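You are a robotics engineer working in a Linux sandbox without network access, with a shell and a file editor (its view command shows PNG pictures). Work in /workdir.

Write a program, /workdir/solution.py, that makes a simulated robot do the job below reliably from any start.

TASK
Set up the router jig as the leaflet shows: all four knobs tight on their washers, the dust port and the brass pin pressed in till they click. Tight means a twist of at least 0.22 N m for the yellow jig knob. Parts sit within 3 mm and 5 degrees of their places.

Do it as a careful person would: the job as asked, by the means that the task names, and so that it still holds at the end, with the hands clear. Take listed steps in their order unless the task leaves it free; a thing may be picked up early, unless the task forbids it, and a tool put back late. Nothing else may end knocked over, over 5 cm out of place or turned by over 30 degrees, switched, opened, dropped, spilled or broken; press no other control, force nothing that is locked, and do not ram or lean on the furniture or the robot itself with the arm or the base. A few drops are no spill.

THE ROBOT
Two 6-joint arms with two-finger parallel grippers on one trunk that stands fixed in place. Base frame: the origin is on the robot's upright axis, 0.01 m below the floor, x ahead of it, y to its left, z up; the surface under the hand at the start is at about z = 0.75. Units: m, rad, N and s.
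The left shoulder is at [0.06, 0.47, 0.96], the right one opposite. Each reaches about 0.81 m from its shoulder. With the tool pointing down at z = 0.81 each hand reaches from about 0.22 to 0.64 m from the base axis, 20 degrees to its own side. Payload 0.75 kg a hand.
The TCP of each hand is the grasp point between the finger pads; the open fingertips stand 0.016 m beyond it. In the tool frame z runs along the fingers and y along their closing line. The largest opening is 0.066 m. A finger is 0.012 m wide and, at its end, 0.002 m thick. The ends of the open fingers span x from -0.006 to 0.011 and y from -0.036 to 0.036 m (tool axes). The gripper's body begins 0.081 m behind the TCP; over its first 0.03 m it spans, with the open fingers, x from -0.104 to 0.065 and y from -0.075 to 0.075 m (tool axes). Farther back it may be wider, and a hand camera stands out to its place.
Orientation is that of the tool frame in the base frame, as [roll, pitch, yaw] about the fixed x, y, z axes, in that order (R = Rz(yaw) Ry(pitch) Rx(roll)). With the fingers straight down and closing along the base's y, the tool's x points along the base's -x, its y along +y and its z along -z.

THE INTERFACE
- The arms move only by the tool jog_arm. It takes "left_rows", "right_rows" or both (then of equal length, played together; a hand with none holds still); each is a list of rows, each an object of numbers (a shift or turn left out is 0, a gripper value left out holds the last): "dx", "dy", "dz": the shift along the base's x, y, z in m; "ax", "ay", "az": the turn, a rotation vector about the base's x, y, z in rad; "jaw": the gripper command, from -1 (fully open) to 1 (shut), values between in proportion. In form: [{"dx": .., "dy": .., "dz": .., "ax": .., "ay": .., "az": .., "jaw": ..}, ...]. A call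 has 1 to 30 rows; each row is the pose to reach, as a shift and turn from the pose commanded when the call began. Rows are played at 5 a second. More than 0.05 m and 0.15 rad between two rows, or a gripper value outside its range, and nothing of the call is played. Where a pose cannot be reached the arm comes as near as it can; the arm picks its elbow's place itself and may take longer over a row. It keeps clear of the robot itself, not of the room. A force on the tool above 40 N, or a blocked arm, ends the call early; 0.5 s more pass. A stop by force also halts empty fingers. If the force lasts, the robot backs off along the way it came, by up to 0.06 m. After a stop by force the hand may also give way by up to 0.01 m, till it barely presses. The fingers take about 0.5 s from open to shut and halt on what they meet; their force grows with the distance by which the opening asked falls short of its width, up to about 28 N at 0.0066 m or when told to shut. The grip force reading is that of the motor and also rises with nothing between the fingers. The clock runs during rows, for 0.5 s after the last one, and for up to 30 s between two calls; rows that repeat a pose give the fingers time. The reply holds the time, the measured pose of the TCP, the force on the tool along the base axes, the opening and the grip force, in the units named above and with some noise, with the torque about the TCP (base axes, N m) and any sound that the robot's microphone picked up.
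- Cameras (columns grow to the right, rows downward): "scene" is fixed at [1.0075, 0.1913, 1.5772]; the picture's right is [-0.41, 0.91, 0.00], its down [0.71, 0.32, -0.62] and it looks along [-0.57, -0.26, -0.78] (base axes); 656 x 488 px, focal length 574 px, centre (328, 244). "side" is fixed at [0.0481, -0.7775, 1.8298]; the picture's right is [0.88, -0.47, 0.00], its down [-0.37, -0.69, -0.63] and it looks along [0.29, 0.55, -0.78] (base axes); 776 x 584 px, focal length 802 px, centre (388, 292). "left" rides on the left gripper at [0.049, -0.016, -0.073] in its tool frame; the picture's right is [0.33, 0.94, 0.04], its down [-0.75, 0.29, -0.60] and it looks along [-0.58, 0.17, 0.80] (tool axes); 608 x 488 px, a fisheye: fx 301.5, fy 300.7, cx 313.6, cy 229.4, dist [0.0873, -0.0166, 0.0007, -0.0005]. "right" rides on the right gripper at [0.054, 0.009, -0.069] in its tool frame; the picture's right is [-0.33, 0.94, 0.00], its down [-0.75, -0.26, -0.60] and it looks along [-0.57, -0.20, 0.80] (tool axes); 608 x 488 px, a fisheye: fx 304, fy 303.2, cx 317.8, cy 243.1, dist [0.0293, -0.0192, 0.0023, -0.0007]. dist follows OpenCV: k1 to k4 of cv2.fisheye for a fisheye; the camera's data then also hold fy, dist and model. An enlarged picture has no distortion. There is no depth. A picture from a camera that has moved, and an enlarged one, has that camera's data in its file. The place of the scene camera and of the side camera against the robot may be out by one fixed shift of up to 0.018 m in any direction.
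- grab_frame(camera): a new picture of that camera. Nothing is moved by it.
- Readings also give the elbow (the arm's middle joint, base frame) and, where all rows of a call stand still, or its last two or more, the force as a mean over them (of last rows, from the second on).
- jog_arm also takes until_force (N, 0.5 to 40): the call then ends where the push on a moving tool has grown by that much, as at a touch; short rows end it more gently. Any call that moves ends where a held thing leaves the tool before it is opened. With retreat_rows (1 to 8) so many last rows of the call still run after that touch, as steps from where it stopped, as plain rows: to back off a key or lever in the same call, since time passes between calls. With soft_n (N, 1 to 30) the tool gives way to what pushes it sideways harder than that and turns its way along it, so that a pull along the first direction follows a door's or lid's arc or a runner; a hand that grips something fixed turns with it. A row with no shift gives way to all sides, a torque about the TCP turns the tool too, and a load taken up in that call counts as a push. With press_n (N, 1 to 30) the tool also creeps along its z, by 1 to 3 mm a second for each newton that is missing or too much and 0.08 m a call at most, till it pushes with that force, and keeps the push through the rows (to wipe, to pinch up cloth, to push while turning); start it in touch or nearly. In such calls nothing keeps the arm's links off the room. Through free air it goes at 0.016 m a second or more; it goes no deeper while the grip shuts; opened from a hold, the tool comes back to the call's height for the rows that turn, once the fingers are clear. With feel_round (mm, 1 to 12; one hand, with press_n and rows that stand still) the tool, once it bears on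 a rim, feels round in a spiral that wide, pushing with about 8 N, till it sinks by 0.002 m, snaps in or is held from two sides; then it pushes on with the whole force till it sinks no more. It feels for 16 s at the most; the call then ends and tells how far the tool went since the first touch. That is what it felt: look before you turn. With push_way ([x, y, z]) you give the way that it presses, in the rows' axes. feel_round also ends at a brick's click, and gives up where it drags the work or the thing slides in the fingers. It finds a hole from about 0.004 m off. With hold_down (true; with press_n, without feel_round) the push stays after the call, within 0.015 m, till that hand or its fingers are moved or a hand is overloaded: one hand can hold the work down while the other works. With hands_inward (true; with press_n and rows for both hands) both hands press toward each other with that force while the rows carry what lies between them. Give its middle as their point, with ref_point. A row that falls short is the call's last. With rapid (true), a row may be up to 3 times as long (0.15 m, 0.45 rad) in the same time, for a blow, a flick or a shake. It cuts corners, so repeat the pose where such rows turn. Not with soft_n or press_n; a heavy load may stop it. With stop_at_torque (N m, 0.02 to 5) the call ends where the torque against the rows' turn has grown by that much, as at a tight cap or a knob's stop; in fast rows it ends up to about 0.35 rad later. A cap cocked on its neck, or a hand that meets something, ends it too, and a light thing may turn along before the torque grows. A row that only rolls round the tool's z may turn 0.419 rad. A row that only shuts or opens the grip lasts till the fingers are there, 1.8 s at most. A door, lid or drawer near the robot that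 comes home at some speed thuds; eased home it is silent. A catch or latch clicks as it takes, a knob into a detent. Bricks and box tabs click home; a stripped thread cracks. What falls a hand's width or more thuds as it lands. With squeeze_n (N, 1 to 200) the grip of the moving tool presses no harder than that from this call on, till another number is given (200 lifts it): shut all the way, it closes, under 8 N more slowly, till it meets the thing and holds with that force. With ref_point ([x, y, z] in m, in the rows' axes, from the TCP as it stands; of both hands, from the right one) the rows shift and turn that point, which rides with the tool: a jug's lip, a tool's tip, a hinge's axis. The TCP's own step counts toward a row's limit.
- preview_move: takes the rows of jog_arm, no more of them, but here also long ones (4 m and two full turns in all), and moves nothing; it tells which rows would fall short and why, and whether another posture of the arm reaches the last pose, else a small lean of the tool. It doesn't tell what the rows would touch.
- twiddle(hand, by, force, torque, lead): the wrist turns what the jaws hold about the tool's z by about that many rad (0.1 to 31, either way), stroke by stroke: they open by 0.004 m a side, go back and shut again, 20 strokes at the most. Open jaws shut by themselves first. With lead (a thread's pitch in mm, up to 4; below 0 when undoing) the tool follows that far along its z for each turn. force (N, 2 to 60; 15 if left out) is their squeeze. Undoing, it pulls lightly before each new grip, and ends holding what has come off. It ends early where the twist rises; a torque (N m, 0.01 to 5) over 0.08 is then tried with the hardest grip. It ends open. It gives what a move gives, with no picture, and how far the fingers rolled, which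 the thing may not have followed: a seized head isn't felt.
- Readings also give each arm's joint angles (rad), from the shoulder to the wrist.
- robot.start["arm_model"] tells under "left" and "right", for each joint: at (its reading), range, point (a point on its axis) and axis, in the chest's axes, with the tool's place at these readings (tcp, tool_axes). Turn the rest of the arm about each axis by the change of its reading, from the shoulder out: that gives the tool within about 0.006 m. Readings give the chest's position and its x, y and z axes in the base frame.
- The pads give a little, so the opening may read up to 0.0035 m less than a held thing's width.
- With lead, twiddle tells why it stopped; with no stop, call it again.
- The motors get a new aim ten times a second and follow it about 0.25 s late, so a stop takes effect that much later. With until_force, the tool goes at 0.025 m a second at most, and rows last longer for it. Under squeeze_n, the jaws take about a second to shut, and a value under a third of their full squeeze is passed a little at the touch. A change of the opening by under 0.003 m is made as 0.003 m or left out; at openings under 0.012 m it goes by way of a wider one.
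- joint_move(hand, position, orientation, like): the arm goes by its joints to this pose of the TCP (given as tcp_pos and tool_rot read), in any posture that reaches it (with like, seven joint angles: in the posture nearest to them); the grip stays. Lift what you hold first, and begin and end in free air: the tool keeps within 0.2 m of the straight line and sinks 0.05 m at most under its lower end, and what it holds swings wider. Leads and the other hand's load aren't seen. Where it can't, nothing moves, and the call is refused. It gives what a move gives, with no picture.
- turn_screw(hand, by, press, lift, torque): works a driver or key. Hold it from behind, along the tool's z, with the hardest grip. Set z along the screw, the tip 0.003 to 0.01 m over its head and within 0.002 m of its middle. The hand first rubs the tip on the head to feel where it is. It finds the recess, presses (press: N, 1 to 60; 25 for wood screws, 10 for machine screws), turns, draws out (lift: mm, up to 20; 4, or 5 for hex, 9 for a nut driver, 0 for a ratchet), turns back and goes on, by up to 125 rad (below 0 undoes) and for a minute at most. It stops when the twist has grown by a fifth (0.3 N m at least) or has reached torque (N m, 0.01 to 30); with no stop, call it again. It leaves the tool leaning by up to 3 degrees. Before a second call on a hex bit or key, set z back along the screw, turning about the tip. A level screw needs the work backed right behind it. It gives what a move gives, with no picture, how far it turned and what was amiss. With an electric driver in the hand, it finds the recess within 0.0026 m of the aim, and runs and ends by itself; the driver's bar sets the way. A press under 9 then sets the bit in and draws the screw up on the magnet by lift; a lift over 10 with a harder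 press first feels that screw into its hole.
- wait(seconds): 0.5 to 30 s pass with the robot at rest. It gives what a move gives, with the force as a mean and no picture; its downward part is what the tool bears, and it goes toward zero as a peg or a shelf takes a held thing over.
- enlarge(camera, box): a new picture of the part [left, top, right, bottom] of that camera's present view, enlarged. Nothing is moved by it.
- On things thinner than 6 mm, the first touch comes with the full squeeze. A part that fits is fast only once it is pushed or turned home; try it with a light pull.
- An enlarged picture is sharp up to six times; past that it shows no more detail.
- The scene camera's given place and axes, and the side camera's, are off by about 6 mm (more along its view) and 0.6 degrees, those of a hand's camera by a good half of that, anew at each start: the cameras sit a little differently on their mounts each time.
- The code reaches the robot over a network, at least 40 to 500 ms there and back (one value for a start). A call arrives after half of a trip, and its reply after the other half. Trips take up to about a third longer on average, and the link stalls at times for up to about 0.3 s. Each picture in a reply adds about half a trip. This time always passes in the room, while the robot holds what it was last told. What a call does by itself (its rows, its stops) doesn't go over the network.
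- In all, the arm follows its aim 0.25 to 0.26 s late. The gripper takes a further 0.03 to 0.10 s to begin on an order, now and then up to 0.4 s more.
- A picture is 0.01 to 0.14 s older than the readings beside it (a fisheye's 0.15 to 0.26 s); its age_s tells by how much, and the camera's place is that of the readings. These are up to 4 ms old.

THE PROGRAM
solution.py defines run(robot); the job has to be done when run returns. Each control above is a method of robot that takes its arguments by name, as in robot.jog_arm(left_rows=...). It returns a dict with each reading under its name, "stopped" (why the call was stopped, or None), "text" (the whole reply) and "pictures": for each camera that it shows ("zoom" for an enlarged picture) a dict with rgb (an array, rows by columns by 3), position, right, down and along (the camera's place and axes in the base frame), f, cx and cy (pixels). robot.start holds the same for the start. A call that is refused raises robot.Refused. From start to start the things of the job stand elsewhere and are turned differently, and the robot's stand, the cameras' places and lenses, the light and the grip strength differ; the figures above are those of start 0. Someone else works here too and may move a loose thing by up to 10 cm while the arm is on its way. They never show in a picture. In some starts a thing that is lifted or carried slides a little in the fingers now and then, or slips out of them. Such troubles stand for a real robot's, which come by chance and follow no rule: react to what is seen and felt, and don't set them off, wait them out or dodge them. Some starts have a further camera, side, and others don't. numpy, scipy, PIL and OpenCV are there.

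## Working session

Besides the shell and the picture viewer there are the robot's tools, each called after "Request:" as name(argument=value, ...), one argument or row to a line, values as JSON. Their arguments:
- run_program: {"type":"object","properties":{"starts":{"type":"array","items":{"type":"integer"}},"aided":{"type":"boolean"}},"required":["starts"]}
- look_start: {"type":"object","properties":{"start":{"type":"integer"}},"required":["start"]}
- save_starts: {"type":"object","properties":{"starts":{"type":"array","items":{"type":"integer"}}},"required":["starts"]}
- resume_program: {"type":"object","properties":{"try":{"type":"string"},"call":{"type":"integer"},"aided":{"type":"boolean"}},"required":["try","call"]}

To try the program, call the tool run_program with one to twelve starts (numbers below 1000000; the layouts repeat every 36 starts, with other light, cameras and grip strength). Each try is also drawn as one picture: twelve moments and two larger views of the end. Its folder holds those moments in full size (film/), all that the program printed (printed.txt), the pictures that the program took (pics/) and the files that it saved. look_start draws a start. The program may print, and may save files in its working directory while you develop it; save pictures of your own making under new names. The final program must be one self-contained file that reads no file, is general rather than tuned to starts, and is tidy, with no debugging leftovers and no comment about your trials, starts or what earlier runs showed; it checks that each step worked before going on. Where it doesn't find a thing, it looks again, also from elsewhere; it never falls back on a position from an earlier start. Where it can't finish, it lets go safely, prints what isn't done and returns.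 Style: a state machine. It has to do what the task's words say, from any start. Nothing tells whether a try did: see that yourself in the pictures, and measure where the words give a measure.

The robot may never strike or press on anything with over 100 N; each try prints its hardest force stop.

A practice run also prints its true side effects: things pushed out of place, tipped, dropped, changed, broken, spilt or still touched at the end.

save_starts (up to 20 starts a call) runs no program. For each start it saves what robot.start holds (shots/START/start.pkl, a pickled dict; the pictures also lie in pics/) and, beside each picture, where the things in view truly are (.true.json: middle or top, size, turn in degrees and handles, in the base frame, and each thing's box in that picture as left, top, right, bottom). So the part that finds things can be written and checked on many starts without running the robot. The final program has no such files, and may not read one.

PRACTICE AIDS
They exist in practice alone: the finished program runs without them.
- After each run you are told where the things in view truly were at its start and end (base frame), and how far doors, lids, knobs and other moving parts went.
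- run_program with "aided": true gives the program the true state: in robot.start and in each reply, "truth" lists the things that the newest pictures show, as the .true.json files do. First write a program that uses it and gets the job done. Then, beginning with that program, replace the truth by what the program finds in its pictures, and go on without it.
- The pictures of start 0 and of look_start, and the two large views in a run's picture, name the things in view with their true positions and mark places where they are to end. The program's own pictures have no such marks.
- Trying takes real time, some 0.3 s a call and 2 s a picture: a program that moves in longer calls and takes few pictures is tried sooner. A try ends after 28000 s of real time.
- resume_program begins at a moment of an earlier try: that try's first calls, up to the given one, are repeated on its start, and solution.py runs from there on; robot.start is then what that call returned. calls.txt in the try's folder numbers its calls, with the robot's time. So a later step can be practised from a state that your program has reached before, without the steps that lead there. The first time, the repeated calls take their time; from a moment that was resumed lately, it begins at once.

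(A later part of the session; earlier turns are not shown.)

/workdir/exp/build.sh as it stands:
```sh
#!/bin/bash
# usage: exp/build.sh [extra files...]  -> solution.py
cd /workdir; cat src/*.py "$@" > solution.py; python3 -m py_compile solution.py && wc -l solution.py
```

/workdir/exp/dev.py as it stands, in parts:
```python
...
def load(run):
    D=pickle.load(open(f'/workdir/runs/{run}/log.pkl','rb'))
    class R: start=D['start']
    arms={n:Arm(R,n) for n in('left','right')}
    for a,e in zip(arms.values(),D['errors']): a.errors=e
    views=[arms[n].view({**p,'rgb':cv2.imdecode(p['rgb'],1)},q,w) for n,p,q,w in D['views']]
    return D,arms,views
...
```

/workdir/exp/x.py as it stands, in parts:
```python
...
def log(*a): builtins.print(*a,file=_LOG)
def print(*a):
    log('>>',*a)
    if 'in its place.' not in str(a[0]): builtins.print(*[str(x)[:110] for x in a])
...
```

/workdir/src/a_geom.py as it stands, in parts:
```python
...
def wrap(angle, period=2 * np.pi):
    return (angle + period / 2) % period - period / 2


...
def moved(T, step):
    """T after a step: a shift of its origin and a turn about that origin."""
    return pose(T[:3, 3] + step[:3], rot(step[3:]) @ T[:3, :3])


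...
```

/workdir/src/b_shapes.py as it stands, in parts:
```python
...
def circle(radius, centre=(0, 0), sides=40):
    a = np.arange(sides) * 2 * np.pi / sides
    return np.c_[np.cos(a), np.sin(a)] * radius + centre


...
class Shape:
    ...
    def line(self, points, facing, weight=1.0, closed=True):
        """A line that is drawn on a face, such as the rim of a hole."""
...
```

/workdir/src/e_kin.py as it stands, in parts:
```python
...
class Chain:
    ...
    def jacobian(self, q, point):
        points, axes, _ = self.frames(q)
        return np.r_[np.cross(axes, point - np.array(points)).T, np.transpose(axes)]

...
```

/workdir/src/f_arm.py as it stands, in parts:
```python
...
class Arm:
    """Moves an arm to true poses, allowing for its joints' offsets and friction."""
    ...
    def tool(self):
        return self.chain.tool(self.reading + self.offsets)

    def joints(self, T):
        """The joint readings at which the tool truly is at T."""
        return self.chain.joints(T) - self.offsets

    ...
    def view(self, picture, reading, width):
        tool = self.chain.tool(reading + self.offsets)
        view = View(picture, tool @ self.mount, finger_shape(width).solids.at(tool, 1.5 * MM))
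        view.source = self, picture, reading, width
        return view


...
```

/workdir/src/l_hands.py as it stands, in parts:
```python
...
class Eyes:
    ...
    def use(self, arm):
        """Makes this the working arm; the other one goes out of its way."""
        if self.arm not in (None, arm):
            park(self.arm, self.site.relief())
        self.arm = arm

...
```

```bash
cd /workdir && exp/build.sh exp/x.py
```

```text
2266 solution.py
```

Request:
run_program(
  starts=[3,9,11],
  aided=true,
)

```text
start 3: the program ran to its end; ended at 847 s after 485 calls; force stops 2, the hardest at 57 N; side effects: none; picture: runs/010_start3/film.png
truly, at the start (base frame, m): router jig base middle [0.551, -0.02, 0.79], turned -101.0 degrees; beech jig fence middle [0.355, -0.158, 0.768], turned -82.0 degrees; red feather comb middle [0.528, 0.251, 0.757], turned 16.0 degrees; red feather comb middle [0.358, 0.294, 0.757], turned -80.0 degrees; thick nylon washer middle [0.704, -0.305, 0.744], turned -95.0 degrees; thick nylon washer middle [0.469, -0.298, 0.753], turned -164.0 degrees; thick nylon washer middle [0.503, -0.354, 0.753], turned 47.0 degrees; thick nylon washer middle [0.303, 0.003, 0.744], turned -80.0 degrees; yellow jig knob middle [0.612, -0.27, 0.76], turned 179.0 degrees; yellow jig knob middle [0.529, -0.294, 0.76], turned 45.0 degrees; yellow jig knob middle [0.587, -0.208, 0.76], turned 72.0 degrees; yellow jig knob middle [0.59, -0.363, 0.76], turned -149.0 degrees; dust port middle [0.394, 0.102, 0.763], turned -117.0 degrees; brass starting pin middle [0.322, 0.139, 0.756], turned 37.0 degrees; router jig parts board middle [0.484, -0.015, 0.75], turned -83.0 degrees
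truly, at the end (base frame, m): router jig base middle [0.43, 0.051, 0.79], turned -80.0 degrees; beech jig fence middle [0.356, -0.158, 0.768], turned -82.0 degrees; red feather comb middle [0.528, 0.251, 0.757], turned 16.0 degrees; red feather comb middle [0.358, 0.293, 0.757], turned -80.0 degrees; thick nylon washer middle [0.704, -0.305, 0.744], turned -95.0 degrees; thick nylon washer middle [0.469, -0.298, 0.753], turned -164.0 degrees; thick nylon washer middle [0.503, -0.354, 0.753], turned 47.0 degrees; thick nylon washer middle [0.303, 0.003, 0.744], turned -80.0 degrees; yellow jig knob middle [0.612, -0.27, 0.76], turned 179.0 degrees; yellow jig knob middle [0.529, -0.295, 0.76], turned 45.0 degrees; yellow jig knob middle [0.587, -0.208, 0.76], turned 72.0 degrees; yellow jig knob middle [0.59, -0.364, 0.76], turned -149.0 degrees; dust port middle [0.429, 0.223, 0.762], turned 59.0 degrees; brass starting pin middle [0.332, 0.207, 0.755], turned 96.0 degrees; router jig parts board middle [0.484, -0.016, 0.75], turned -83.0 degrees
Setback in PULL: the left arm's move ended early: stopped in row 2 (left hand): the held thing left the tool; 
Setback in PULL: the left arm's move ended early: stopped in row 2 (left hand): the held thing left the tool; 
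Setback in PULL: the left arm's move ended early: stopped in row 2 (left hand): the held thing left the tool; 
Setback in CHOOSE: there is no way to bring the brass pin to its place
Setback in PRESS: the brass pin doesn't show in the fingers
Setback in RECOVER: the brass pin doesn't show in the fingers
Setback in RECOVER: the brass pin doesn't show in the fingers
Setback in RECOVER: the brass pin doesn't show in the fingers
Setback in RECOVER: the brass pin doesn't show in the fingers
Setback in RECOVER: the brass pin doesn't show in the fingers
Setback in RECOVER: the brass pin doesn't show in the fingers
Setback in FINISH: something is under the brass pin
Setback in FINISH: the left arm's move ended early: stopped in row 2 (left hand): the force on the tool passed
Not done: brass pin, fence, dust port, comb, comb, washer, washer, washer, washer, knob, knob, knob, knob
real 850 cpu 111

start 9: the program ran to its end; ended at 492 s after 247 calls; force stops 1, the hardest at 40 N; side effects: none; picture: runs/010_start9/film.png
truly, at the start (base frame, m): router jig base middle [0.47, 0.045, 0.789], turned -102.0 degrees; beech jig fence middle [0.286, -0.087, 0.766], turned 90.0 degrees; red feather comb middle [0.538, 0.417, 0.755], turned 122.0 degrees; red feather comb middle [0.553, 0.309, 0.755], turned -123.0 degrees; thick nylon washer middle [0.491, -0.359, 0.751], turned 130.0 degrees; thick nylon washer middle [0.307, -0.374, 0.751], turned -39.0 degrees; thick nylon washer middle [0.578, -0.055, 0.751], turned -124.0 degrees; thick nylon washer middle [0.331, -0.108, 0.751], turned -10.0 degrees; yellow jig knob middle [0.55, -0.334, 0.758], turned 131.0 degrees; yellow jig knob middle [0.607, -0.159, 0.748], turned -50.0 degrees; yellow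 jig knob middle [0.299, -0.279, 0.758], turned 76.0 degrees; yellow jig knob middle [0.578, -0.276, 0.758], turned -174.0 degrees; dust port middle [0.312, 0.213, 0.761], turned 177.0 degrees; brass starting pin middle [0.36, 0.253, 0.753], turned 10.0 degrees; router jig parts board middle [0.428, 0.024, 0.747], turned -90.0 degrees
truly, at the end (base frame, m): router jig base middle [0.462, 0.099, 0.789], turned -103.0 degrees; beech jig fence middle [0.286, -0.087, 0.766], turned 90.0 degrees; red feather comb middle [0.538, 0.417, 0.755], turned 122.0 degrees; red feather comb middle [0.553, 0.309, 0.755], turned -123.0 degrees; thick nylon washer middle [0.491, -0.359, 0.751], turned 130.0 degrees; thick nylon washer middle [0.307, -0.374, 0.751], turned -39.0 degrees; thick nylon washer middle [0.578, -0.055, 0.751], turned -124.0 degrees; thick nylon washer middle [0.331, -0.108, 0.751], turned -10.0 degrees; yellow jig knob middle [0.55, -0.334, 0.758], turned 131.0 degrees; yellow jig knob middle [0.607, -0.159, 0.748], turned -50.0 degrees; yellow jig knob middle [0.299, -0.279, 0.758], turned 76.0 degrees; yellow jig knob middle [0.578, -0.276, 0.758], turned -174.0 degrees; dust port middle [0.313, 0.219, 0.76], turned 97.0 degrees; brass starting pin middle [0.364, 0.271, 0.753], turned 117.0 degrees
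Setback in PRESS: the brass pin doesn't show in the fingers
Setback in RECOVER: the brass pin doesn't show in the fingers
Setback in RECOVER: the brass pin doesn't show in the fingers
Setback in RECOVER: the brass pin doesn't show in the fingers
Setback in RECOVER: the brass pin doesn't show in the fingers
Setback in RECOVER: the brass pin doesn't show in the fingers
Setback in RECOVER: the brass pin doesn't show in the fingers
Setback in RECOVER: the brass pin doesn't show in the fingers
Setback in RECOVER: the brass pin doesn't show in the fingers
Setback in RECOVER: the brass pin doesn't show in the fingers
Setback in RECOVER: the brass pin doesn't show in the fingers
Setback in RECOVER: the brass pin doesn't show in the fingers
Setback in RECOVER: the brass pin doesn't show in the fingers
Setback in RECOVER: the brass pin doesn't show in the fingers
Setback in RECOVER: the brass pin doesn't show in the fingers
Not done: brass pin, fence, dust port, comb, comb, washer, washer, washer, washer, knob, knob, knob, knob
real 495 cpu 53

start 11: the program ran to its end; ended at 854 s after 447 calls; force stops 0; side effects: none; picture: runs/010_start11/film.png
truly, at the start (base frame, m): router jig base middle [0.499, -0.01, 0.795], turned -86.0 degrees; beech jig fence middle [0.351, 0.0, 0.774], turned 96.0 degrees; red feather comb middle [0.419, 0.371, 0.763], turned -157.0 degrees; red feather comb middle [0.378, 0.266, 0.763], turned -99.0 degrees; thick nylon washer middle [0.582, -0.303, 0.759], turned 125.0 degrees; thick nylon washer middle [0.29, -0.299, 0.759], turned 94.0 degrees; thick nylon washer middle [0.511, -0.364, 0.759], turned 111.0 degrees; thick nylon washer middle [0.27, 0.102, 0.749], turned 139.0 degrees; yellow jig knob middle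 [0.548, -0.206, 0.766], turned 135.0 degrees; yellow jig knob middle [0.29, -0.376, 0.766], turned -81.0 degrees; yellow jig knob middle [0.462, -0.238, 0.766], turned -9.0 degrees; yellow jig knob middle [0.29, -0.053, 0.766], turned -6.0 degrees; dust port middle [0.319, 0.318, 0.769], turned 39.0 degrees; brass starting pin middle [0.309, 0.208, 0.761], turned -44.0 degrees; router jig parts board middle [0.44, -0.002, 0.756], turned -91.0 degrees
truly, at the end (base frame, m): router jig base middle [0.425, 0.036, 0.795], turned -101.0 degrees; beech jig fence middle [0.366, -0.229, 0.774], turned -45.0 degrees; red feather comb middle [0.419, 0.371, 0.763], turned -157.0 degrees; red feather comb middle [0.378, 0.266, 0.763], turned -99.0 degrees; thick nylon washer middle [0.582, -0.303, 0.759], turned 125.0 degrees; thick nylon washer middle [0.29, -0.299, 0.759], turned 94.0 degrees; thick nylon washer middle [0.511, -0.364, 0.759], turned 111.0 degrees; thick nylon washer middle [0.27, 0.102, 0.749], turned 139.0 degrees; yellow jig knob middle [0.548, -0.206, 0.766], turned 135.0 degrees; yellow jig knob middle [0.29, -0.376, 0.766], turned -81.0 degrees; yellow jig knob middle [0.462, -0.238, 0.766], turned -9.0 degrees; yellow jig knob middle [0.29, -0.053, 0.766], turned -6.0 degrees; dust port middle [0.319, 0.318, 0.769], turned 39.0 degrees; brass starting pin middle [0.31, 0.208, 0.761], turned 179.0 degrees
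Setback in CHOOSE: there is no way to bring the brass pin to its place
Setback in CHOOSE: there is no way to bring the brass pin to its place
Setback in CHOOSE: there is no way to bring the brass pin to its place
Setback in CHOOSE: there is no way to bring the brass pin to its place
Setback in CHOOSE: there is no way to bring the brass pin to its place
Setback in CARRY: the brass pin doesn't go onto its place
Setback in CARRY: there is no place for the brass pin
Setback in CARRY: there is no place for the brass pin
Setback in CARRY: there is no place for the brass pin
Setback in CARRY: there is no place for the brass pin
Not done: brass pin, fence, dust port, comb, comb, washer, washer, washer, washer, knob, knob, knob, knob
real 787 cpu 98
```

```bash
cd /workdir && cut -c1-220 runs/010_start9/log.txt | head -170
```

```text
CALIBRATE  call=0 real=0 cpu=0
cal 0.9827203307922725 [468.7  46.6 769.4] -101.80098533438616 [10, 10] 2 [ -1.8  -1.4   3.2  -5.3  13.3 -14.1  -1.9   0.7   2.   -7.8   0.8   1.5] [-0.7  1.6  3.3  2.3 -2.3  7.   3.8  3.1 -4.9  3.5 -6.3 -1.4]
board 0.57 [425.6  23.8 747.3] -89.7954611806338
SEARCH  call=81 real=153 cpu=13
   cand 7 fence [0.04, 0.02]
   cand 7 comb [0.0, 0.0, 0.0]
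   cand 7 knob [0.18, 0.02, 0.0, 0.0, 0.0]
   #1 id knob sup=0.80 tint=0.30 at=[ 297.3 -279.6  742. ] tilt=2 h=-5.7
     -> NO
   cand 8 washer [0.59, 0.05, 0.05, 0.05, 0.05]
   #2 id washer sup=0.96 tint=0.88 at=[ 306.2 -374.7  744.4] tilt=1 h=-3.2
     -> yes
   cand 9 dust port [0.14, 0.12]
   cand 9 brass pin [0.17, 0.16]
   cand 10 fence [0.08, 0.08]
   cand 10 comb [0.01, 0.0, 0.0]
   cand 10 knob [0.63, 0.44, 0.32, 0.03, 0.02]
   #3 id knob sup=0.79 tint=1.00 at=[ 550.  -333.5  744. ] tilt=1 h=-3.6
     -> yes
   #4 id knob sup=0.72 tint=1.00 at=[ 578.2 -275.3  742.5] tilt=2 h=-5.2
     -> yes
   #5 id knob sup=0.69 tint=0.78 at=[ 606.2 -157.   731.9] tilt=2 h=-6.4
     -> yes
   cand 13 washer [0.6, 0.07, 0.06, 0.06]
   #6 id washer sup=0.95 tint=0.88 at=[ 491.1 -358.7  744.4] tilt=1 h=-3.2
     -> yes
   cand 14 dust port [0.05, 0.04]
   cand 14 brass pin [0.32, 0.26]
     -> NO
     -> NO
   cand 15 fence [0.23]
     -> NO
   cand 15 comb [0.0, 0.0, 0.0]
   cand 15 knob [0.47, 0.01]
   #7 id knob sup=0.75 tint=0.92 at=[ 299.1 -279.2  742.9] tilt=1 h=-4.6
     -> yes
   cand 16 washer [0.58, 0.05, 0.05]
   #8 id washer sup=0.98 tint=0.89 at=[ 330.3 -106.4  745.8] tilt=3 h=-2.2
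     -> yes
   cand 17 dust port [0.14, 0.12]
   cand 17 brass pin [0.21, 0.17]
     -> NO
     -> NO
   cand 18 fence [0.06, 0.01]
   cand 18 comb [0.02, 0.01, 0.0]
   cand 18 washer [0.49, 0.08]
   #9 id washer sup=0.88 tint=0.89 at=[577.2 -52.9 742.6] tilt=1 h=-5.0
     -> yes
   cand 19 dust port [0.05, 0.03]
   cand 19 brass pin [0.37, 0.31]
     -> NO
   #10 id brass pin sup=0.65 tint=0.03 at=[ 670.7 -265.5  742.5] tilt=87 h=-2.1
     -> NO
   cand 21 fence [0.12]
   cand 21 comb [0.04, 0.0, 0.0]
   cand 21 dust port [0.21, 0.1]
   #11 id dust port sup=0.81 tint=0.44 at=[322.6 215.  760.5] tilt=94 h=-2.3
     -> yes
   cand 22 brass pin [0.17, 0.14]
   cand 23 fence [0.0, 0.0]
   cand 23 comb [0.24, 0.0, 0.0]
   #12 id comb sup=0.87 tint=0.82 at=[529.  300.8 743.2] tilt=0 h=-4.3
     -> yes
   cand 24 brass pin [0.22, 0.14]
     -> NO
   cand 25 fence [0.02]
   cand 25 comb [0.02, 0.0]
   cand 25 brass pin [0.23, 0.0]
   #13 id brass pin sup=0.88 tint=0.99 at=[364.7 261.6 751.6] tilt=89 h=-2.4
     -> yes
   cand 27 fence [0.01]
   cand 27 comb [0.37, 0.0]
   #14 id comb sup=0.81 tint=0.78 at=[532.5 442.9 745.2] tilt=3 h=-5.9
     -> yes
   cand 29 fence [0.04, 0.0]
   cand 30 fence [0.12, 0.03, 0.03]
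     -> NO
   cand 31 fence [0.05, 0.03]
   cand 32 fence [0.19]
   #15 id fence sup=0.77 tint=0.76 at=[283.9 -86.9 745. ] tilt=1 h=-2.9
     -> yes
CHOOSE  call=136 real=265 cpu=41
    mover from [ 468.7   46.6 -101.8] [((88, -38), [451.0, 42.0, -107.0])] []
PULL brass pin call=136 real=266 cpu=42
   #16 jig sup=0.85 n=289 d=[ 0.4 -0.9 -0.5] [-0. -2.  3.]
    trim [-0.4  0.5  1.5] [ 7.  2. -3.] call 142
    jog143  q6=0.05 w=7.4 g=32.8 F [1.1, -0.2, 4.4] M [-0.16, 0.2, -0.07] ["right joints allow a turn about the tool's z of: [2.967, -2.967]"]
   #17 jig sup=0.95 n=357 d=[-0.3  4.4  0.2] [ 0. -0. 18.]
    base now [ 452.6   42.3 -106.2]
CHOOSE brass pin call=155 real=292 cpu=42
    plan brass pin seat left 2.0 at [364.8 262.7 753.9] lean 34 open 25
TAKE brass pin call=155 real=292 cpu=42
   #18 brass pin sup=0.86 n=178 d=[ 0.3 -0.7 -2. ] [6. 2. 6.]
    trim [ 0.1 -0.   0.1] [-1.  6.  3.] call 161
    jog162  q6=2.40 w=12.3 g=32.6 F [-4.7, 6.2, 4.3] M [-0.14, 0.1, -0.04] ["left joints allow a turn about the tool's z of: [5.411, -0.524]"]
   #19 brass pin sup=0.82 n=92 d=[ 1.5 -2.8  5.6] [ 119. -145.  -85.]
CARRY brass pin call=164 real=305 cpu=43
    dest False [351.8 264.  754.2] lean 24 cam -0.4
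   #20 brass pin sup=0.83 n=69 d=[0.  0.3 0.1] [  9.   3. -10.]
CHOOSE brass pin call=172 real=319 cpu=43
    plan brass pin seat left 1.8 at [351.8 264.  754.2] lean 35 open 25
TAKE brass pin call=172 real=319 cpu=43
   #21 brass pin sup=0.86 n=224 d=[ 1.3 -2.2 -3.2] [ 29.   5. 102.]
    trim [-0.3  0.5  0.7] [-3.  2.  1.] call 181
    jog182  q6=0.64 w=12.1 g=33.2 F [-0.9, 0.0, 3.7] M [0.07, -0.25, 0.04] ["left joints allow a turn about the tool's z of: [3.665, -2.269]"]
   #22 brass pin sup=0.80 n=163 d=[-0.4  0.4  0.4] [ 42. -73. -20.]
CARRY brass pin call=184 real=336 cpu=44
    dest True [494.3 165.2 769.4] lean 50 cam -0.8
   #23 brass pin sup=0.93 n=170 d=[-0.   0.2 -0.5] [ 87.  17. -46.]
   #24 jig sup=0.95 n=378 d=[-0.6 -0.5 -0.2] [0. 2. 2.]
   #25 brass pin sup=0.94 n=91 d=[ 0.3 -1.4 -0.5] [16. -0. 25.]
    offset [-0.4  1.3 18.6] tilt 24 F [2.7, -1.3, 1.2]
    trim [-0.1  0.2 -0.9] [1. 3. 1.] call 195
   #26 brass pin sup=0.96 n=61 d=[-0.1  0.3  0.3] [-38.  -1.  -3.]
    offset [0.8 0.5 8.3] tilt 39 F [-8.2, 3.6, 6.6]
   #27 brass pin sup=0.92 n=61 d=[ 0.  -0.1 -0. ] [ 1. -3. -0.]
    offset [1.2 0.7 7.4] tilt 4 F [-2.6, -1.0, -2.2]
PRESS brass pin call=199 real=360 cpu=44
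    jog200 {'press_n': 8, 'push_way': [0, 0, -1]} q6=-2.19 w=12.2 g=33.1 F [-13.6, 7.2, 11.4] M [0.12, 0.38, -0.2] ["left joints allow a turn about the tool's z of: [0.873, -5.236]"]
   #28 brass pin sup=0.90 n=53 d=[-0.4  0.4 -0. ] [ 32.  22. -45.]
    offset [1.5 0.9 5.6] tilt 25 F [-13.6, 7.2, 11.4]
    jog202 {'press_n': 14, 'push_way': [0, 0, -1]} q6=-2.20 w=12.3 g=32.8 F [-18.6, 8.5, 15.3] M [0.2, 0.39, 0.01] ["left joints allow a turn about the tool's z of: [0.698, -5.236]"]
   #29 brass pin sup=0.86 n=49 d=[-0.4  1.4  0.4] [25. 13. 17.]
    offset [1.7 1.1 4.8] tilt 43 F [-18.6, 8.5, 15.3]
    jog204 {'press_n': 20, 'push_way': [0, 0, -1]} q6=-2.21 w=12.4 g=32.4 F [-23.2, 11.6, 21.9] M [0.26, 0.45, 0.01] ["left joints allow a turn about the tool's z of: [0.698, -5.236]"]
   #30 brass pin sup=0.88 n=50 d=[-0.2  0.6  0.1] [55. 12. -2.]
    offset [1.9 1.2 4.6] tilt 91 F [-23.2, 11.6, 21.9]
    jog206 {'press_n': 26, 'push_way': [0, 0, -1]} q6=-2.20 w=12.4 g=32.7 F [-5.3, 1.6, 2.6] M [0.0, 0.08, 0.19] ["left joints allow a turn about the tool's z of: [0.698, -5.236]", 'stops so far: 1, the hardest at 40 N',
   #31 brass pin sup=0.87 n=53 d=[0.1 0.4 0.2] [24. -4. -2.]
    offset [2.2 1.3 4.5] tilt 109 F [-5.3, 1.6, 2.6]
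    jog208 {'press_n': 30, 'push_way': [0, 0, -1]} q6=-2.30 w=11.2 g=32.9 F [-20.4, 10.9, 27.9] M [0.02, 0.41, -0.08] ["left joints allow a turn about the tool's z of: [0.698, -5.236]", 'stops so far: 1, the hardest at 4
   #32 brass pin sup=0.00 n=0 d=[0. 0. 0.] [0. 0. 0.]
>> Setback in PRESS: the brass pin doesn't show in the fingers
RECOVER brass pin call=209 real=395 cpu=44
   #33 brass pin sup=0.55 n=66 d=[ -4.1 -13.9  17.5] [-726.    5.  -14.]
>> Setback in RECOVER: the brass pin doesn't show in the fingers
RECOVER brass pin call=212 real=407 cpu=45
   #34 brass pin sup=0.53 n=76 d=[ -7.  -18.1  11.6] [-1152.   -16.    45.]
>> Setback in RECOVER: the brass pin doesn't show in the fingers
RECOVER brass pin call=214 real=415 cpu=45
   #35 brass pin sup=0.52 n=39 d=[ -6.4 -16.9  17.2] [-875.   68.  -23.]
>> Setback in RECOVER: the brass pin doesn't show in the fingers
RECOVER brass pin call=216 real=421 cpu=46
   #36 brass pin sup=0.11 n=258 d=[ 6.6 12.9 -1.4] [610.  30.   9.]
>> Setback in RECOVER: the brass pin doesn't show in the fingers
RECOVER brass pin call=218 real=426 cpu=47
   #37 brass pin sup=0.44 n=123 d=[  2.5 -11.7  -1.4] [-660.  -92.   38.]
>> Setback in RECOVER: the brass pin doesn't show in the fingers
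RECOVER brass pin call=220 real=432 cpu=47
   #38 brass pin sup=0.52 n=79 d=[  4.3 -17.3   6.8] [-824. -110.   93.]
>> Setback in RECOVER: the brass pin doesn't show in the fingers
RECOVER brass pin call=222 real=436 cpu=48
   #39 brass pin sup=0.48 n=117 d=[  6.4 -10.7  10.4] [-579.  -82.   10.]
>> Setback in RECOVER: the brass pin doesn't show in the fingers
RECOVER brass pin call=224 real=440 cpu=48
   #40 brass pin sup=0.50 n=112 d=[ 6.3 -9.6 10.4] [-650.  -76.   57.]
>> Setback in RECOVER: the brass pin doesn't show in the fingers
RECOVER brass pin call=226 real=445 cpu=49
   #41 brass pin sup=0.45 n=94 d=[ 3.5 -9.6 10.9] [-558.  -90.   17.]
>> Setback in RECOVER: the brass pin doesn't show in the fingers
RECOVER brass pin call=228 real=449 cpu=49
   #42 brass pin sup=0.51 n=115 d=[  6.3 -10.9  10.2] [-607.  -89.  -29.]
>> Setback in RECOVER: the brass pin doesn't show in the fingers
RECOVER brass pin call=230 real=453 cpu=50
   #43 brass pin sup=0.41 n=114 d=[  5.5 -12.7   8.3] [-867.   64.  -71.]
>> Setback in RECOVER: the brass pin doesn't show in the fingers
RECOVER brass pin call=232 real=457 cpu=50
   #44 brass pin sup=0.41 n=107 d=[  5.6 -14.3   7.7] [-864.   53.  -23.]
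>> Setback in RECOVER: the brass pin doesn't show in the fingers
RECOVER brass pin call=234 real=461 cpu=51
```

```bash
cd /workdir && grep -v "cand \|-> " runs/010_start3/log.txt | sed 's/\["\(left\|right\) joints allow[^]]*\]",\? \?/[/' | cut -c1-250 | head -190
```

```text
CALIBRATE  call=0 real=0 cpu=0
cal 0.9496615502556185 [551.2 -21.7 770.2] -101.39396131761546 [10, 10] 2 [ 14.2   1.    2.2 -31.  -12.9  27.8  -0.4  -1.6   0.7  -0.9  -0.5  -1.3] [ 16.9   7.2  -3.1 -58.8   8.   11.9   2.6   2.5  -0.5  -1.    0.5   3.9]
board 0.72 [483.1 -16.1 748.4] -83.6013433900114
SEARCH  call=79 real=144 cpu=13
   #1 id knob sup=0.78 tint=0.95 at=[ 612.5 -273.3  743. ] tilt=1 h=-5.7
   #2 id knob sup=0.73 tint=0.75 at=[ 527.7 -297.9  744.9] tilt=2 h=-3.9
   #3 id washer sup=0.95 tint=0.89 at=[ 467.5 -301.6  746.5] tilt=1 h=-2.2
   #4 id washer sup=0.97 tint=0.89 at=[ 501.3 -358.2  746. ] tilt=1 h=-2.6
   #5 id knob sup=0.77 tint=1.00 at=[ 589.5 -366.4  744.1] tilt=0 h=-4.4
   #6 id washer sup=0.91 tint=0.88 at=[ 704.2 -307.6  735.3] tilt=1 h=-4.2
   #7 id fence sup=0.64 tint=0.86 at=[ 356.2 -160.4  747.2] tilt=1 h=-2.3
   #8 id knob sup=0.82 tint=0.99 at=[ 588.3 -211.6  744.8] tilt=1 h=-3.9
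   #9 id washer sup=0.88 tint=0.90 at=[302.5   0.6 738.3] tilt=1 h=-1.3
   #10 id comb sup=0.90 tint=0.56 at=[550.5 246.6 744.9] tilt=0 h=-4.1
   #11 id dust port sup=0.77 tint=0.79 at=[398.4 109.5 759.7] tilt=93 h=-3.5
   #12 id comb sup=0.84 tint=0.91 at=[351.4 269.9 746.7] tilt=0 h=-2.0
   #13 id brass pin sup=0.64 tint=0.06 at=[ 734.2 -179.6  746.1] tilt=87 h=0.2
   #14 id brass pin sup=0.62 tint=0.05 at=[ 737.1 -203.9  743.3] tilt=87 h=-2.5
   #15 id brass pin sup=0.69 tint=0.91 at=[812.8  50.5 757.7] tilt=95 h=9.5
CHOOSE  call=152 real=280 cpu=47
    mover from [ 551.2  -21.7 -101.4] [((88, -38), [508.0, -20.0, -116.0])] []
PULL brass pin call=152 real=281 cpu=48
   #16 jig sup=0.86 n=219 d=[-0.4 -1.2 -0.6] [ 1. -0.  1.]
    trim [-0.2 -0.2 -1.6] [-1.  4. -5.] call 159
    jog160  q6=-0.18 w=7.1 g=27.6 F [-9.1, -7.8, 1.7] M [0.06, -0.11, -0.06] []
   #17 jig sup=0.90 n=273 d=[3.3 1.5 0.6] [  1.  -0. -11.]
    base now [ 508.6  -19.7 -116.2]
CHOOSE brass pin call=171 real=306 cpu=48
    plan brass pin seat NONE
    mover from [ 508.6  -19.7 -116.2] [((-110, 55), [477.0, 17.0, -90.0]), ((-110, 55), [448.0, -15.0, -83.0]), ((-52, -38), [444.0, -24.0, -80.0])] ['dust port']
    plan dust port park left 0.3 at [400.1 110.2 763.1] lean 2 open 37
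TAKE brass pin call=171 real=308 cpu=50
   #18 dust port sup=0.81 n=295 d=[-1.   2.2 -3.2] [17. 19. -3.]
    trim [1.1 0.1 1.3] [ 3. -8. -1.] call 180
    jog181  q6=-1.24 w=24.8 g=28.1 F [-3.8, 4.5, 1.0] M [-0.07, -0.17, -0.01] []
   #19 dust port sup=0.77 n=283 d=[ 0.3 -1.9  1.6] [-15. -29.  32.]
CARRY brass pin call=183 real=323 cpu=51
    dest False [417.7 221.3 763.4] lean 2 cam -0.0
   #20 dust port sup=0.78 n=281 d=[-0.  -0.   0.2] [24.  2.  1.]
CHOOSE brass pin call=189 real=336 cpu=51
    plan brass pin seat NONE
    mover from [ 508.6  -19.7 -116.2] [((-110, 55), [477.0, 17.0, -90.0]), ((-110, 55), [448.0, -15.0, -83.0]), ((-52, -38), [444.0, -24.0, -80.0])] []
PULL brass pin call=189 real=338 cpu=52
   #21 jig sup=0.89 n=168 d=[0.4 0.  0.5] [-3.  0.  1.]
    trim [-0.5 -0.5 -0.8] [-4.  2.  3.] call 194
    jog195  q6=0.49 w=7.1 g=28.2 F [-1.6, 1.4, 2.7] M [0.26, 0.28, 0.14] []
    jog199  q6=1.10 w=0.0 g=22.1 F [-0.7, 2.1, 0.0] M [-0.22, -0.04, -0.08] ['stopped in row 2 (left hand): the held thing left the tool; the commanded pose is now the measured one']
>> Setback in PULL: the left arm's move ended early: stopped in row 2 (left hand): the held thing left the tool; the commanded pose is now the measured one
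RECOVER brass pin call=199 real=352 cpu=52
   #22 jig sup=0.94 n=294 d=[-12.2  15.1   0.4] [ -0.   0. 138.]
SEARCH brass pin call=204 real=359 cpu=53
CHOOSE brass pin call=204 real=359 cpu=53
    plan brass pin seat NONE
    mover from [ 496.8   -4.4 -108.2] [((-110, 55), [472.0, 31.0, -86.0]), ((-110, 55), [450.0, -13.0, -84.0]), ((-52, -38), [444.0, -20.0, -81.0])] []
PULL brass pin call=204 real=360 cpu=54
   #23 jig sup=0.91 n=274 d=[0.8 1.  0.1] [-1. -1. -2.]
    trim [-0.7 -0.3 -0.4] [-3.  1. -1.] call 213
    jog214  q6=0.09 w=7.1 g=27.8 F [-4.3, 2.4, 4.1] M [0.2, 0.0, 0.04] []
    jog218  q6=0.57 w=0.0 g=21.9 F [1.9, -1.9, 0.2] M [-0.07, 0.0, 0.0] ['stopped in row 2 (left hand): the held thing left the tool; the commanded pose is now the measured one']
>> Setback in PULL: the left arm's move ended early: stopped in row 2 (left hand): the held thing left the tool; the commanded pose is now the measured one
RECOVER brass pin call=218 real=377 cpu=54
   #24 jig sup=0.94 n=312 d=[-11.5  12.5  -0.1] [  0.   0. 118.]
SEARCH brass pin call=223 real=383 cpu=55
CHOOSE brass pin call=223 real=383 cpu=55
    plan brass pin seat NONE
    mover from [ 486.1    9.1 -101.6] [((-110, 55), [451.0, 31.0, -79.0]), ((-110, 55), [443.0, -17.0, -83.0])] []
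PULL brass pin call=223 real=384 cpu=56
   #25 jig sup=0.92 n=330 d=[ 1.2 -0.3  0.5] [-2. -2. -2.]
    trim [-0.3  1.3 -0.3] [ 3. -1.  5.] call 234
    jog235  q6=-0.15 w=7.1 g=28.1 F [2.5, -2.7, 0.7] M [-0.18, -0.25, 0.07] []
    jog239  q6=0.21 w=0.0 g=21.3 F [2.0, -1.0, -0.3] M [-0.04, 0.09, 0.01] ['stopped in row 2 (left hand): the held thing left the tool; the commanded pose is now the measured one']
>> Setback in PULL: the left arm's move ended early: stopped in row 2 (left hand): the held thing left the tool; the commanded pose is now the measured one
RECOVER brass pin call=239 real=403 cpu=56
   #26 jig sup=0.95 n=328 d=[-17.7  10.1   0.5] [ -0.  -0. 138.]
SEARCH brass pin call=244 real=410 cpu=57
CHOOSE brass pin call=244 real=410 cpu=57
    plan brass pin seat NONE
    mover from [469.6  18.8 -93.8] [((-52, -38), [453.0, -18.0, -84.0]), ((-52, -38), [443.0, -20.0, -81.0])] []
PULL brass pin call=244 real=411 cpu=58
   #27 jig sup=0.85 n=226 d=[1.  1.2 0.5] [-0. -1.  0.]
    trim [ 0.2  0.5 -1. ] [1. 3. 2.] call 249
    jog250  q6=-0.08 w=7.1 g=27.6 F [-1.9, 2.8, 4.1] M [0.18, 0.09, 0.0] []
   #28 jig sup=0.94 n=299 d=[-3.1  4.1 -0.6] [ 1.  0. 34.]
    base now [446.5 -17.2 -82.1]
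CHOOSE brass pin call=264 real=440 cpu=58
    plan brass pin seat NONE
    mover from [446.5 -17.2 -82.1] [] []
>> Setback in CHOOSE: there is no way to bring the brass pin to its place
RECOVER brass pin call=264 real=441 cpu=60
   #29 jig sup=0.94 n=296 d=[ 0.8 -0.3  0.4] [ 0. -0. -2.]
SEARCH brass pin call=268 real=446 cpu=60
   #30 id brass pin sup=0.58 tint=0.07 at=[ 732.4 -157.8  749. ] tilt=90 h=3.3
   #31 id brass pin sup=0.64 tint=0.89 at=[766.7 -33.9 760.5] tilt=92 h=13.8
   #32 id brass pin sup=0.57 tint=0.80 at=[ 747.1 -187.9  782.1] tilt=167 h=13.1
   #33 id brass pin sup=0.88 tint=0.97 at=[323.7 146.7 751.7] tilt=89 h=-3.1
CHOOSE brass pin call=385 real=660 cpu=104
    plan brass pin seat left 8.0 at [323.1 148.8 754.8] lean 1 open 24
TAKE brass pin call=385 real=661 cpu=105
   #34 brass pin sup=0.84 n=236 d=[-2.2  0.9 -1.6] [ 17. -58.   5.]
    trim [ 0.6 -0.4  0.1] [-2. -2.  3.] call 390
    jog391  q6=-0.50 w=12.0 g=27.3 F [-4.8, 7.1, 3.0] M [-0.19, -0.12, 0.03] []
   #35 brass pin sup=0.89 n=195 d=[ 0.4 -0.1 -0.2] [ 1. 21. 13.]
CARRY brass pin call=393 real=671 cpu=105
    dest False [319.2 204.4 755.1] lean 1 cam -0.0
   #36 brass pin sup=0.86 n=199 d=[ 0.   0.1 -0.1] [-15.  -1.  -2.]
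CHOOSE brass pin call=399 real=680 cpu=105
    plan brass pin seat left 1.8 at [319.2 204.4 755.1] lean 35 open 24
TAKE brass pin call=399 real=680 cpu=105
   #37 brass pin sup=0.87 n=210 d=[-2.  -0.4 -1.7] [32. -3. -2.]
    trim [ 0.4 -0.7 -0.1] [-5. -1.  6.] call 407
    jog408  q6=0.48 w=11.8 g=28.6 F [7.1, -3.2, 5.9] M [-0.11, -0.3, 0.11] []
   #38 brass pin sup=0.87 n=171 d=[-0.6 -1.2 -0.4] [10. -6. -2.]
CARRY brass pin call=410 real=693 cpu=105
    dest True [436.  107.5 770.2] lean 55 cam -0.8
   #39 brass pin sup=0.86 n=175 d=[-0.3 -0.1  0.1] [0. 2. 7.]
   #40 jig sup=0.89 n=164 d=[-0.6  0.1  0.3] [-2. -1. -6.]
   #41 brass pin sup=0.94 n=96 d=[-0.  -0.   0.1] [  2. -10. -83.]
    offset [-1.  -0.9 16.8] tilt 8 F [0.3, -1.4, 2.2]
    trim [-0.8  1.  -1.2] [ 9. -2. -5.] call 426
   #42 brass pin sup=0.95 n=73 d=[-0.1  0.3  0. ] [13. 10. 41.]
    offset [ 1.   1.5 10.2] tilt 10 F [-6.4, 7.8, 9.1]
   #43 brass pin sup=0.92 n=98 d=[-0.6 -0.2 -0.1] [-20.  54. -58.]
    offset [ 0.1 -0.  14.9] tilt 65 F [3.7, -7.0, -5.3]
    trim [-0.8 -2.3  1. ] [-5.  1. -2.] call 440
   #44 brass pin sup=0.89 n=85 d=[0.2 0.  0.1] [  1. -18. -15.]
    offset [ 3.6  1.  10.6] tilt 29 F [-2.1, 1.7, 5.2]
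   #45 brass pin sup=0.92 n=98 d=[-0.8 -0.4  0.1] [-4. 15. 76.]
    offset [-1.2 -2.1 15.1] tilt 21 F [-0.9, 0.8, -6.2]
    trim [ 1.5 -1.1  1.5] [-9.  1.  5.] call 454
   #46 brass pin sup=0.91 n=61 d=[ 0.4  0.2 -0. ] [-3. -7. 44.]
    offset [-0.1  0.8  7. ] tilt 14 F [-2.2, 1.5, 7.4]
   #47 brass pin sup=0.91 n=57 d=[0.3 0.1 0.1] [ 13. -32.  36.]
    offset [-0.1  1.2  6.1] tilt 33 F [0.6, -4.5, -2.2]
PRESS brass pin call=458 real=761 cpu=106
    jog459 {'press_n': 8, 'push_way': [0, 0, -1]} q6=2.33 w=12.0 g=28.4 F [-6.8, 10.7, 11.2] M [0.14, 0.32, -0.02] []
   #48 brass pin sup=0.91 n=61 d=[-0.8  0.6  0. ] [ 13.  81. -26.]
    offset [-0.   2.5  5.6] tilt 35 F [-6.8, 10.7, 11.2]
    jog461 {'press_n': 14, 'push_way': [0, 0, -1]} q6=2.33 w=12.0 g=28.2 F [-8.5, 13.0, 16.2] M [0.27, 0.23, 0.02] []
   #49 brass pin sup=0.89 n=57 d=[-0.7  0.1  0.2] [ 4. 41.  6.]
    offset [0.1 2.7 5.5] tilt 70 F [-8.5, 13.0, 16.2]
    jog463 {'press_n': 20, 'push_way': [0, 0, -1]} q6=2.35 w=12.2 g=28.1 F [-11.8, 17.6, 22.1] M [0.39, 0.16, -0.02] []
   #50 brass pin sup=0.86 n=57 d=[-1.8  0.   1.9] [-8. 80.  3.]
    offset [0.1 2.9 5.2] tilt 139 F [-11.8, 17.6, 22.1]
    jog465 {'press_n': 26, 'push_way': [0, 0, -1]} q6=2.40 w=11.8 g=28.2 F [-4.6, 2.5, 6.4] M [0.03, 0.21, -0.11] ['stops so far: 1, the hardest at 40 N', 'stopped in row 10 (left hand): the force on the tool passed its limit at 40 N (the readings ar
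   #51 brass pin sup=0.61 n=13 d=[-11.7  -3.7   4.2] [-101.  905.  -29.]
>> Setback in PRESS: the brass pin doesn't show in the fingers
RECOVER brass pin call=466 real=795 cpu=107
   #52 brass pin sup=0.51 n=79 d=[14.4 -4.4 15.2] [ 159. -829.   24.]
>> Setback in RECOVER: the brass pin doesn't show in the fingers
RECOVER brass pin call=469 real=806 cpu=107
   #53 brass pin sup=0.52 n=68 d=[11.3  2.5 14. ] [ 137. -751.    2.]
>> Setback in RECOVER: the brass pin doesn't show in the fingers
RECOVER brass pin call=471 real=812 cpu=108
   #54 brass pin sup=0.51 n=78 d=[ 8.4  1.1 13.4] [ 184. -740.  -12.]
>> Setback in RECOVER: the brass pin doesn't show in the fingers
RECOVER brass pin call=473 real=818 cpu=108
   #55 brass pin sup=0.44 n=136 d=[-1.8 -1.3 11.3] [-144.  565.   39.]
>> Setback in RECOVER: the brass pin doesn't show in the fingers
RECOVER brass pin call=475 real=823 cpu=109
   #56 brass pin sup=0.48 n=137 d=[-0.4 -1.1 11. ] [-143.  642.   89.]
>> Setback in RECOVER: the brass pin doesn't show in the fingers
RECOVER brass pin call=477 real=829 cpu=109
   #57 brass pin sup=0.48 n=147 d=[-3.9 -2.6 10.8] [-170.  616.  -25.]
>> Setback in RECOVER: the brass pin doesn't show in the fingers
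RECOVER brass pin call=479 real=834 cpu=110
FINISH brass pin call=479 real=834 cpu=110
   #58 brass pin sup=0.86 n=140 d=[10.1  0.8  4.5] [  4. -87.  26.]
>> Setback in FINISH: something is under the brass pin
    jog484  q6=0.47 w=33.6 g=0.0 F [-3.8, 1.8, 1.3] M [0.11, 0.17, -0.12] ['stops so far: 2, the hardest at 57 N', 'stopped in row 2 (left hand): the force on the tool passed its limit at 57 N (the readings are from after the stop); the commanded pos
>> Setback in FINISH: the left arm's move ended early: stopped in row 2 (left hand): the force on the tool passed its limit at 57 N (the readings are from after the stop); the commanded pose is now the measured one
>> Not done: brass pin, fence, dust port, comb, comb, washer, washer, washer, washer, knob, knob, knob, knob
```

```bash
cd /workdir && cat exp/m.py; python3 exp/m.py 4 400 runs/010_start9/see0{19,22,24,25,26,27,29,31}.jpg
```

```text
import sys
from PIL import Image, ImageDraw
def montage(fs,out='/workdir/tmp/a.png',cols=3,size=500):
    ims=[Image.open(f).convert('RGB') if isinstance(f,str) else Image.fromarray(f) for f in fs]
    ims=[im.resize((size,int(im.height*size/im.width)),Image.LANCZOS) for im in ims]
    h=max(im.height for im in ims); cols=min(cols,len(ims))
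    W=Image.new('RGB',(size*cols,h*((len(ims)+cols-1)//cols)))
    for i,im in enumerate(ims):
        if isinstance(fs[i],str): ImageDraw.Draw(im).text((3,3),fs[i].split('/')[-1],fill=(255,0,255))
        W.paste(im,((i%cols)*size,(i//cols)*h))
    W.save(out)
if __name__=='__main__': montage(sys.argv[3:],cols=int(sys.argv[1]),size=int(sys.argv[2]))
```

View /workdir/tmp/a.png

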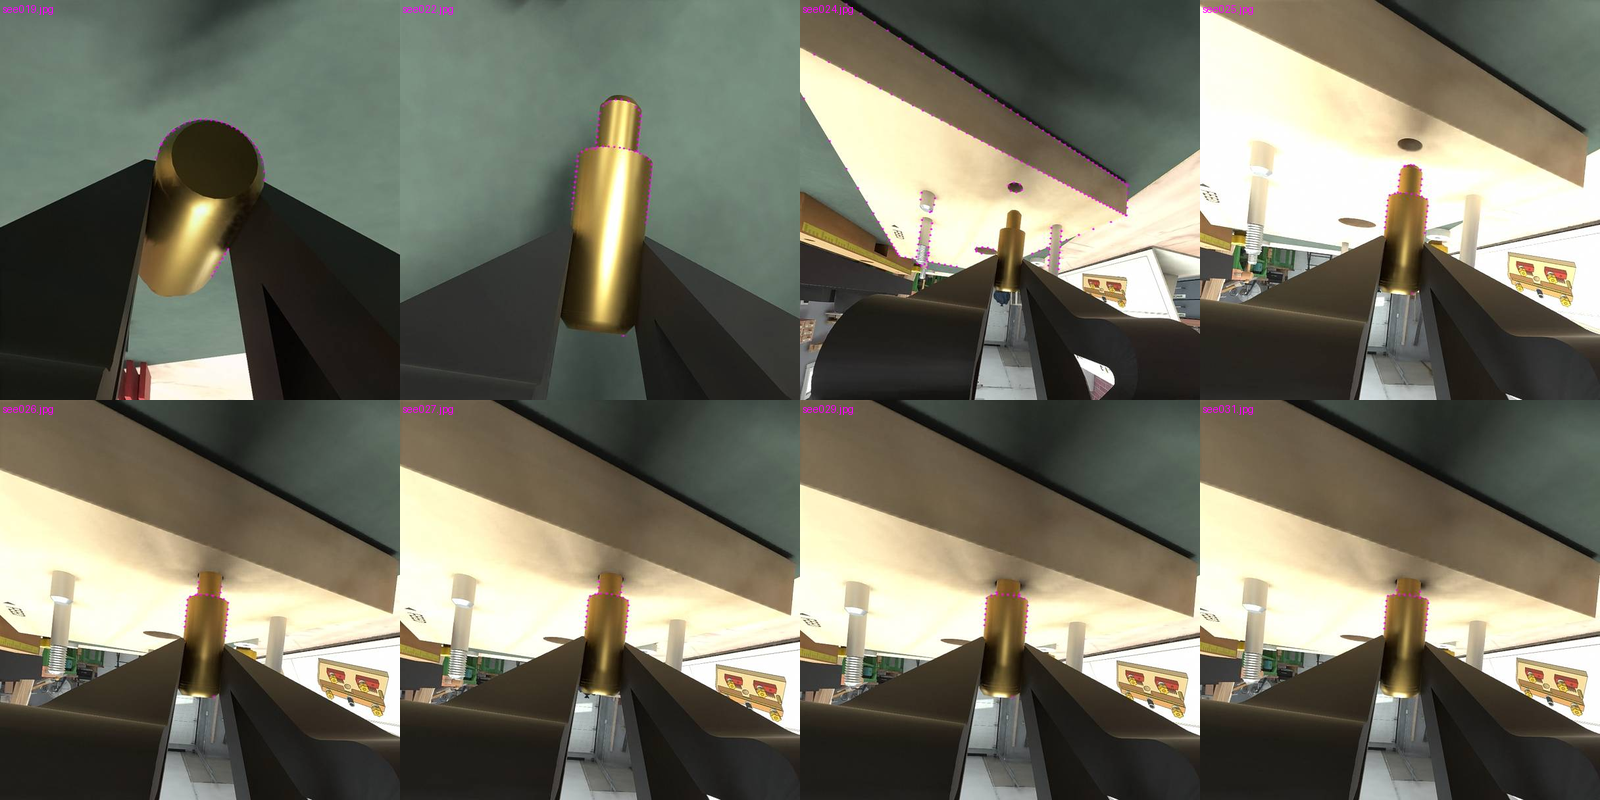

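```bash
cd /workdir && cat >> exp/dev.py <<'EOF'
def load2(run):
    D=pickle.load(open(f'/workdir/runs/{run}/log.pkl','rb'))
    class R: start=D['start']
    arms={n:Arm(R,n) for n in('left','right')}
    for a,e in zip(arms.values(),D.get('errors',[])): a.errors=e
    D['arms']=arms
    D['view']=lambda pk: arms[pk[0]].view({**pk[1],'rgb':cv2.imdecode(pk[1]['rgb'],1)},pk[2],pk[3])
    return D
EOF
cat > tmp/k.py <<'EOF'
exec(open('/workdir/exp/dev.py').read())
import matplotlib; matplotlib.use('Agg')
EOF
python3 -c "import matplotlib; print(matplotlib.__version__)"; cat > tmp/k.py <<'EOF'
exec(open('/workdir/exp/dev.py').read())
img=np.full((900,1800,3),255,np.uint8)
for r,run in enumerate(['010_start3','010_start9','010_start11']):
    D=load2(run); X=[];Y=[];A=[]
    for n,name,aim,step,q,F,M,w,o,extra in D['calls']:
        if aim is None or o or any('stopped' in e for e in extra): continue
        ch=D['arms'][name].chain; new=ch.joints(moved(ch.tool(aim),step))
        d=wrap(new-q); tau=ch.jacobian(q,ch.tool(q)[:3,3]).T@np.r_[F,M]
        if np.isfinite(d).all(): X.append(d);Y.append(-tau);A.append(name=='left')
    X=np.array(X);Y=np.array(Y)
    print(run,[np.polyfit(X[:,j],Y[:,j],1).round(2).tolist() for j in range(6)],[round(np.corrcoef(X[:,j],Y[:,j])[0,1],2) for j in range(6)])
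    for j in range(6):
        cx,cy=150+300*j,150+300*r; cv2.line(img,(cx-140,cy),(cx+140,cy),(200,200,200));cv2.line(img,(cx,cy-140),(cx,cy+140),(200,200,200))
        for x,y,a in zip(X[:,j],Y[:,j],A): cv2.circle(img,(int(cx+x/.06*140),int(cy-y/(6 if j<3 else 2)*140)),2,(255,0,0) if a else (0,0,255),-1)
cv2.imwrite('/workdir/tmp/a.png',img)
EOF
python3 tmp/k.py
```

```text
010_start3 [[93.87, -0.02], [36.24, 0.55], [181.1, 1.02], [18.66, -0.0], [44.73, 0.16], [6.0, -0.0]] [np.float64(0.53), np.float64(0.46), np.float64(0.67), np.float64(0.35), np.float64(0.16), np.float64(0.47)]
010_start9 [[77.02, -0.13], [39.84, 0.38], [222.4, 1.03], [18.0, 0.08], [-37.06, -0.12], [1.46, 0.0]] [np.float64(0.42), np.float64(0.47), np.float64(0.83), np.float64(0.26), np.float64(-0.13), np.float64(0.23)]
010_start11 [[67.74, -0.07], [35.2, 0.45], [224.25, 0.89], [17.11, -0.0], [18.9, 0.05], [2.93, 0.0]] [np.float64(0.39), np.float64(0.47), np.float64(0.81), np.float64(0.27), np.float64(0.07), np.float64(0.43)]Traceback (most recent call last):
  File "<string>", line 1, in <module>
    import matplotlib; print(matplotlib.__version__)
    ^^^^^^^^^^^^^^^^^
ModuleNotFoundError: No module named 'matplotlib'
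```

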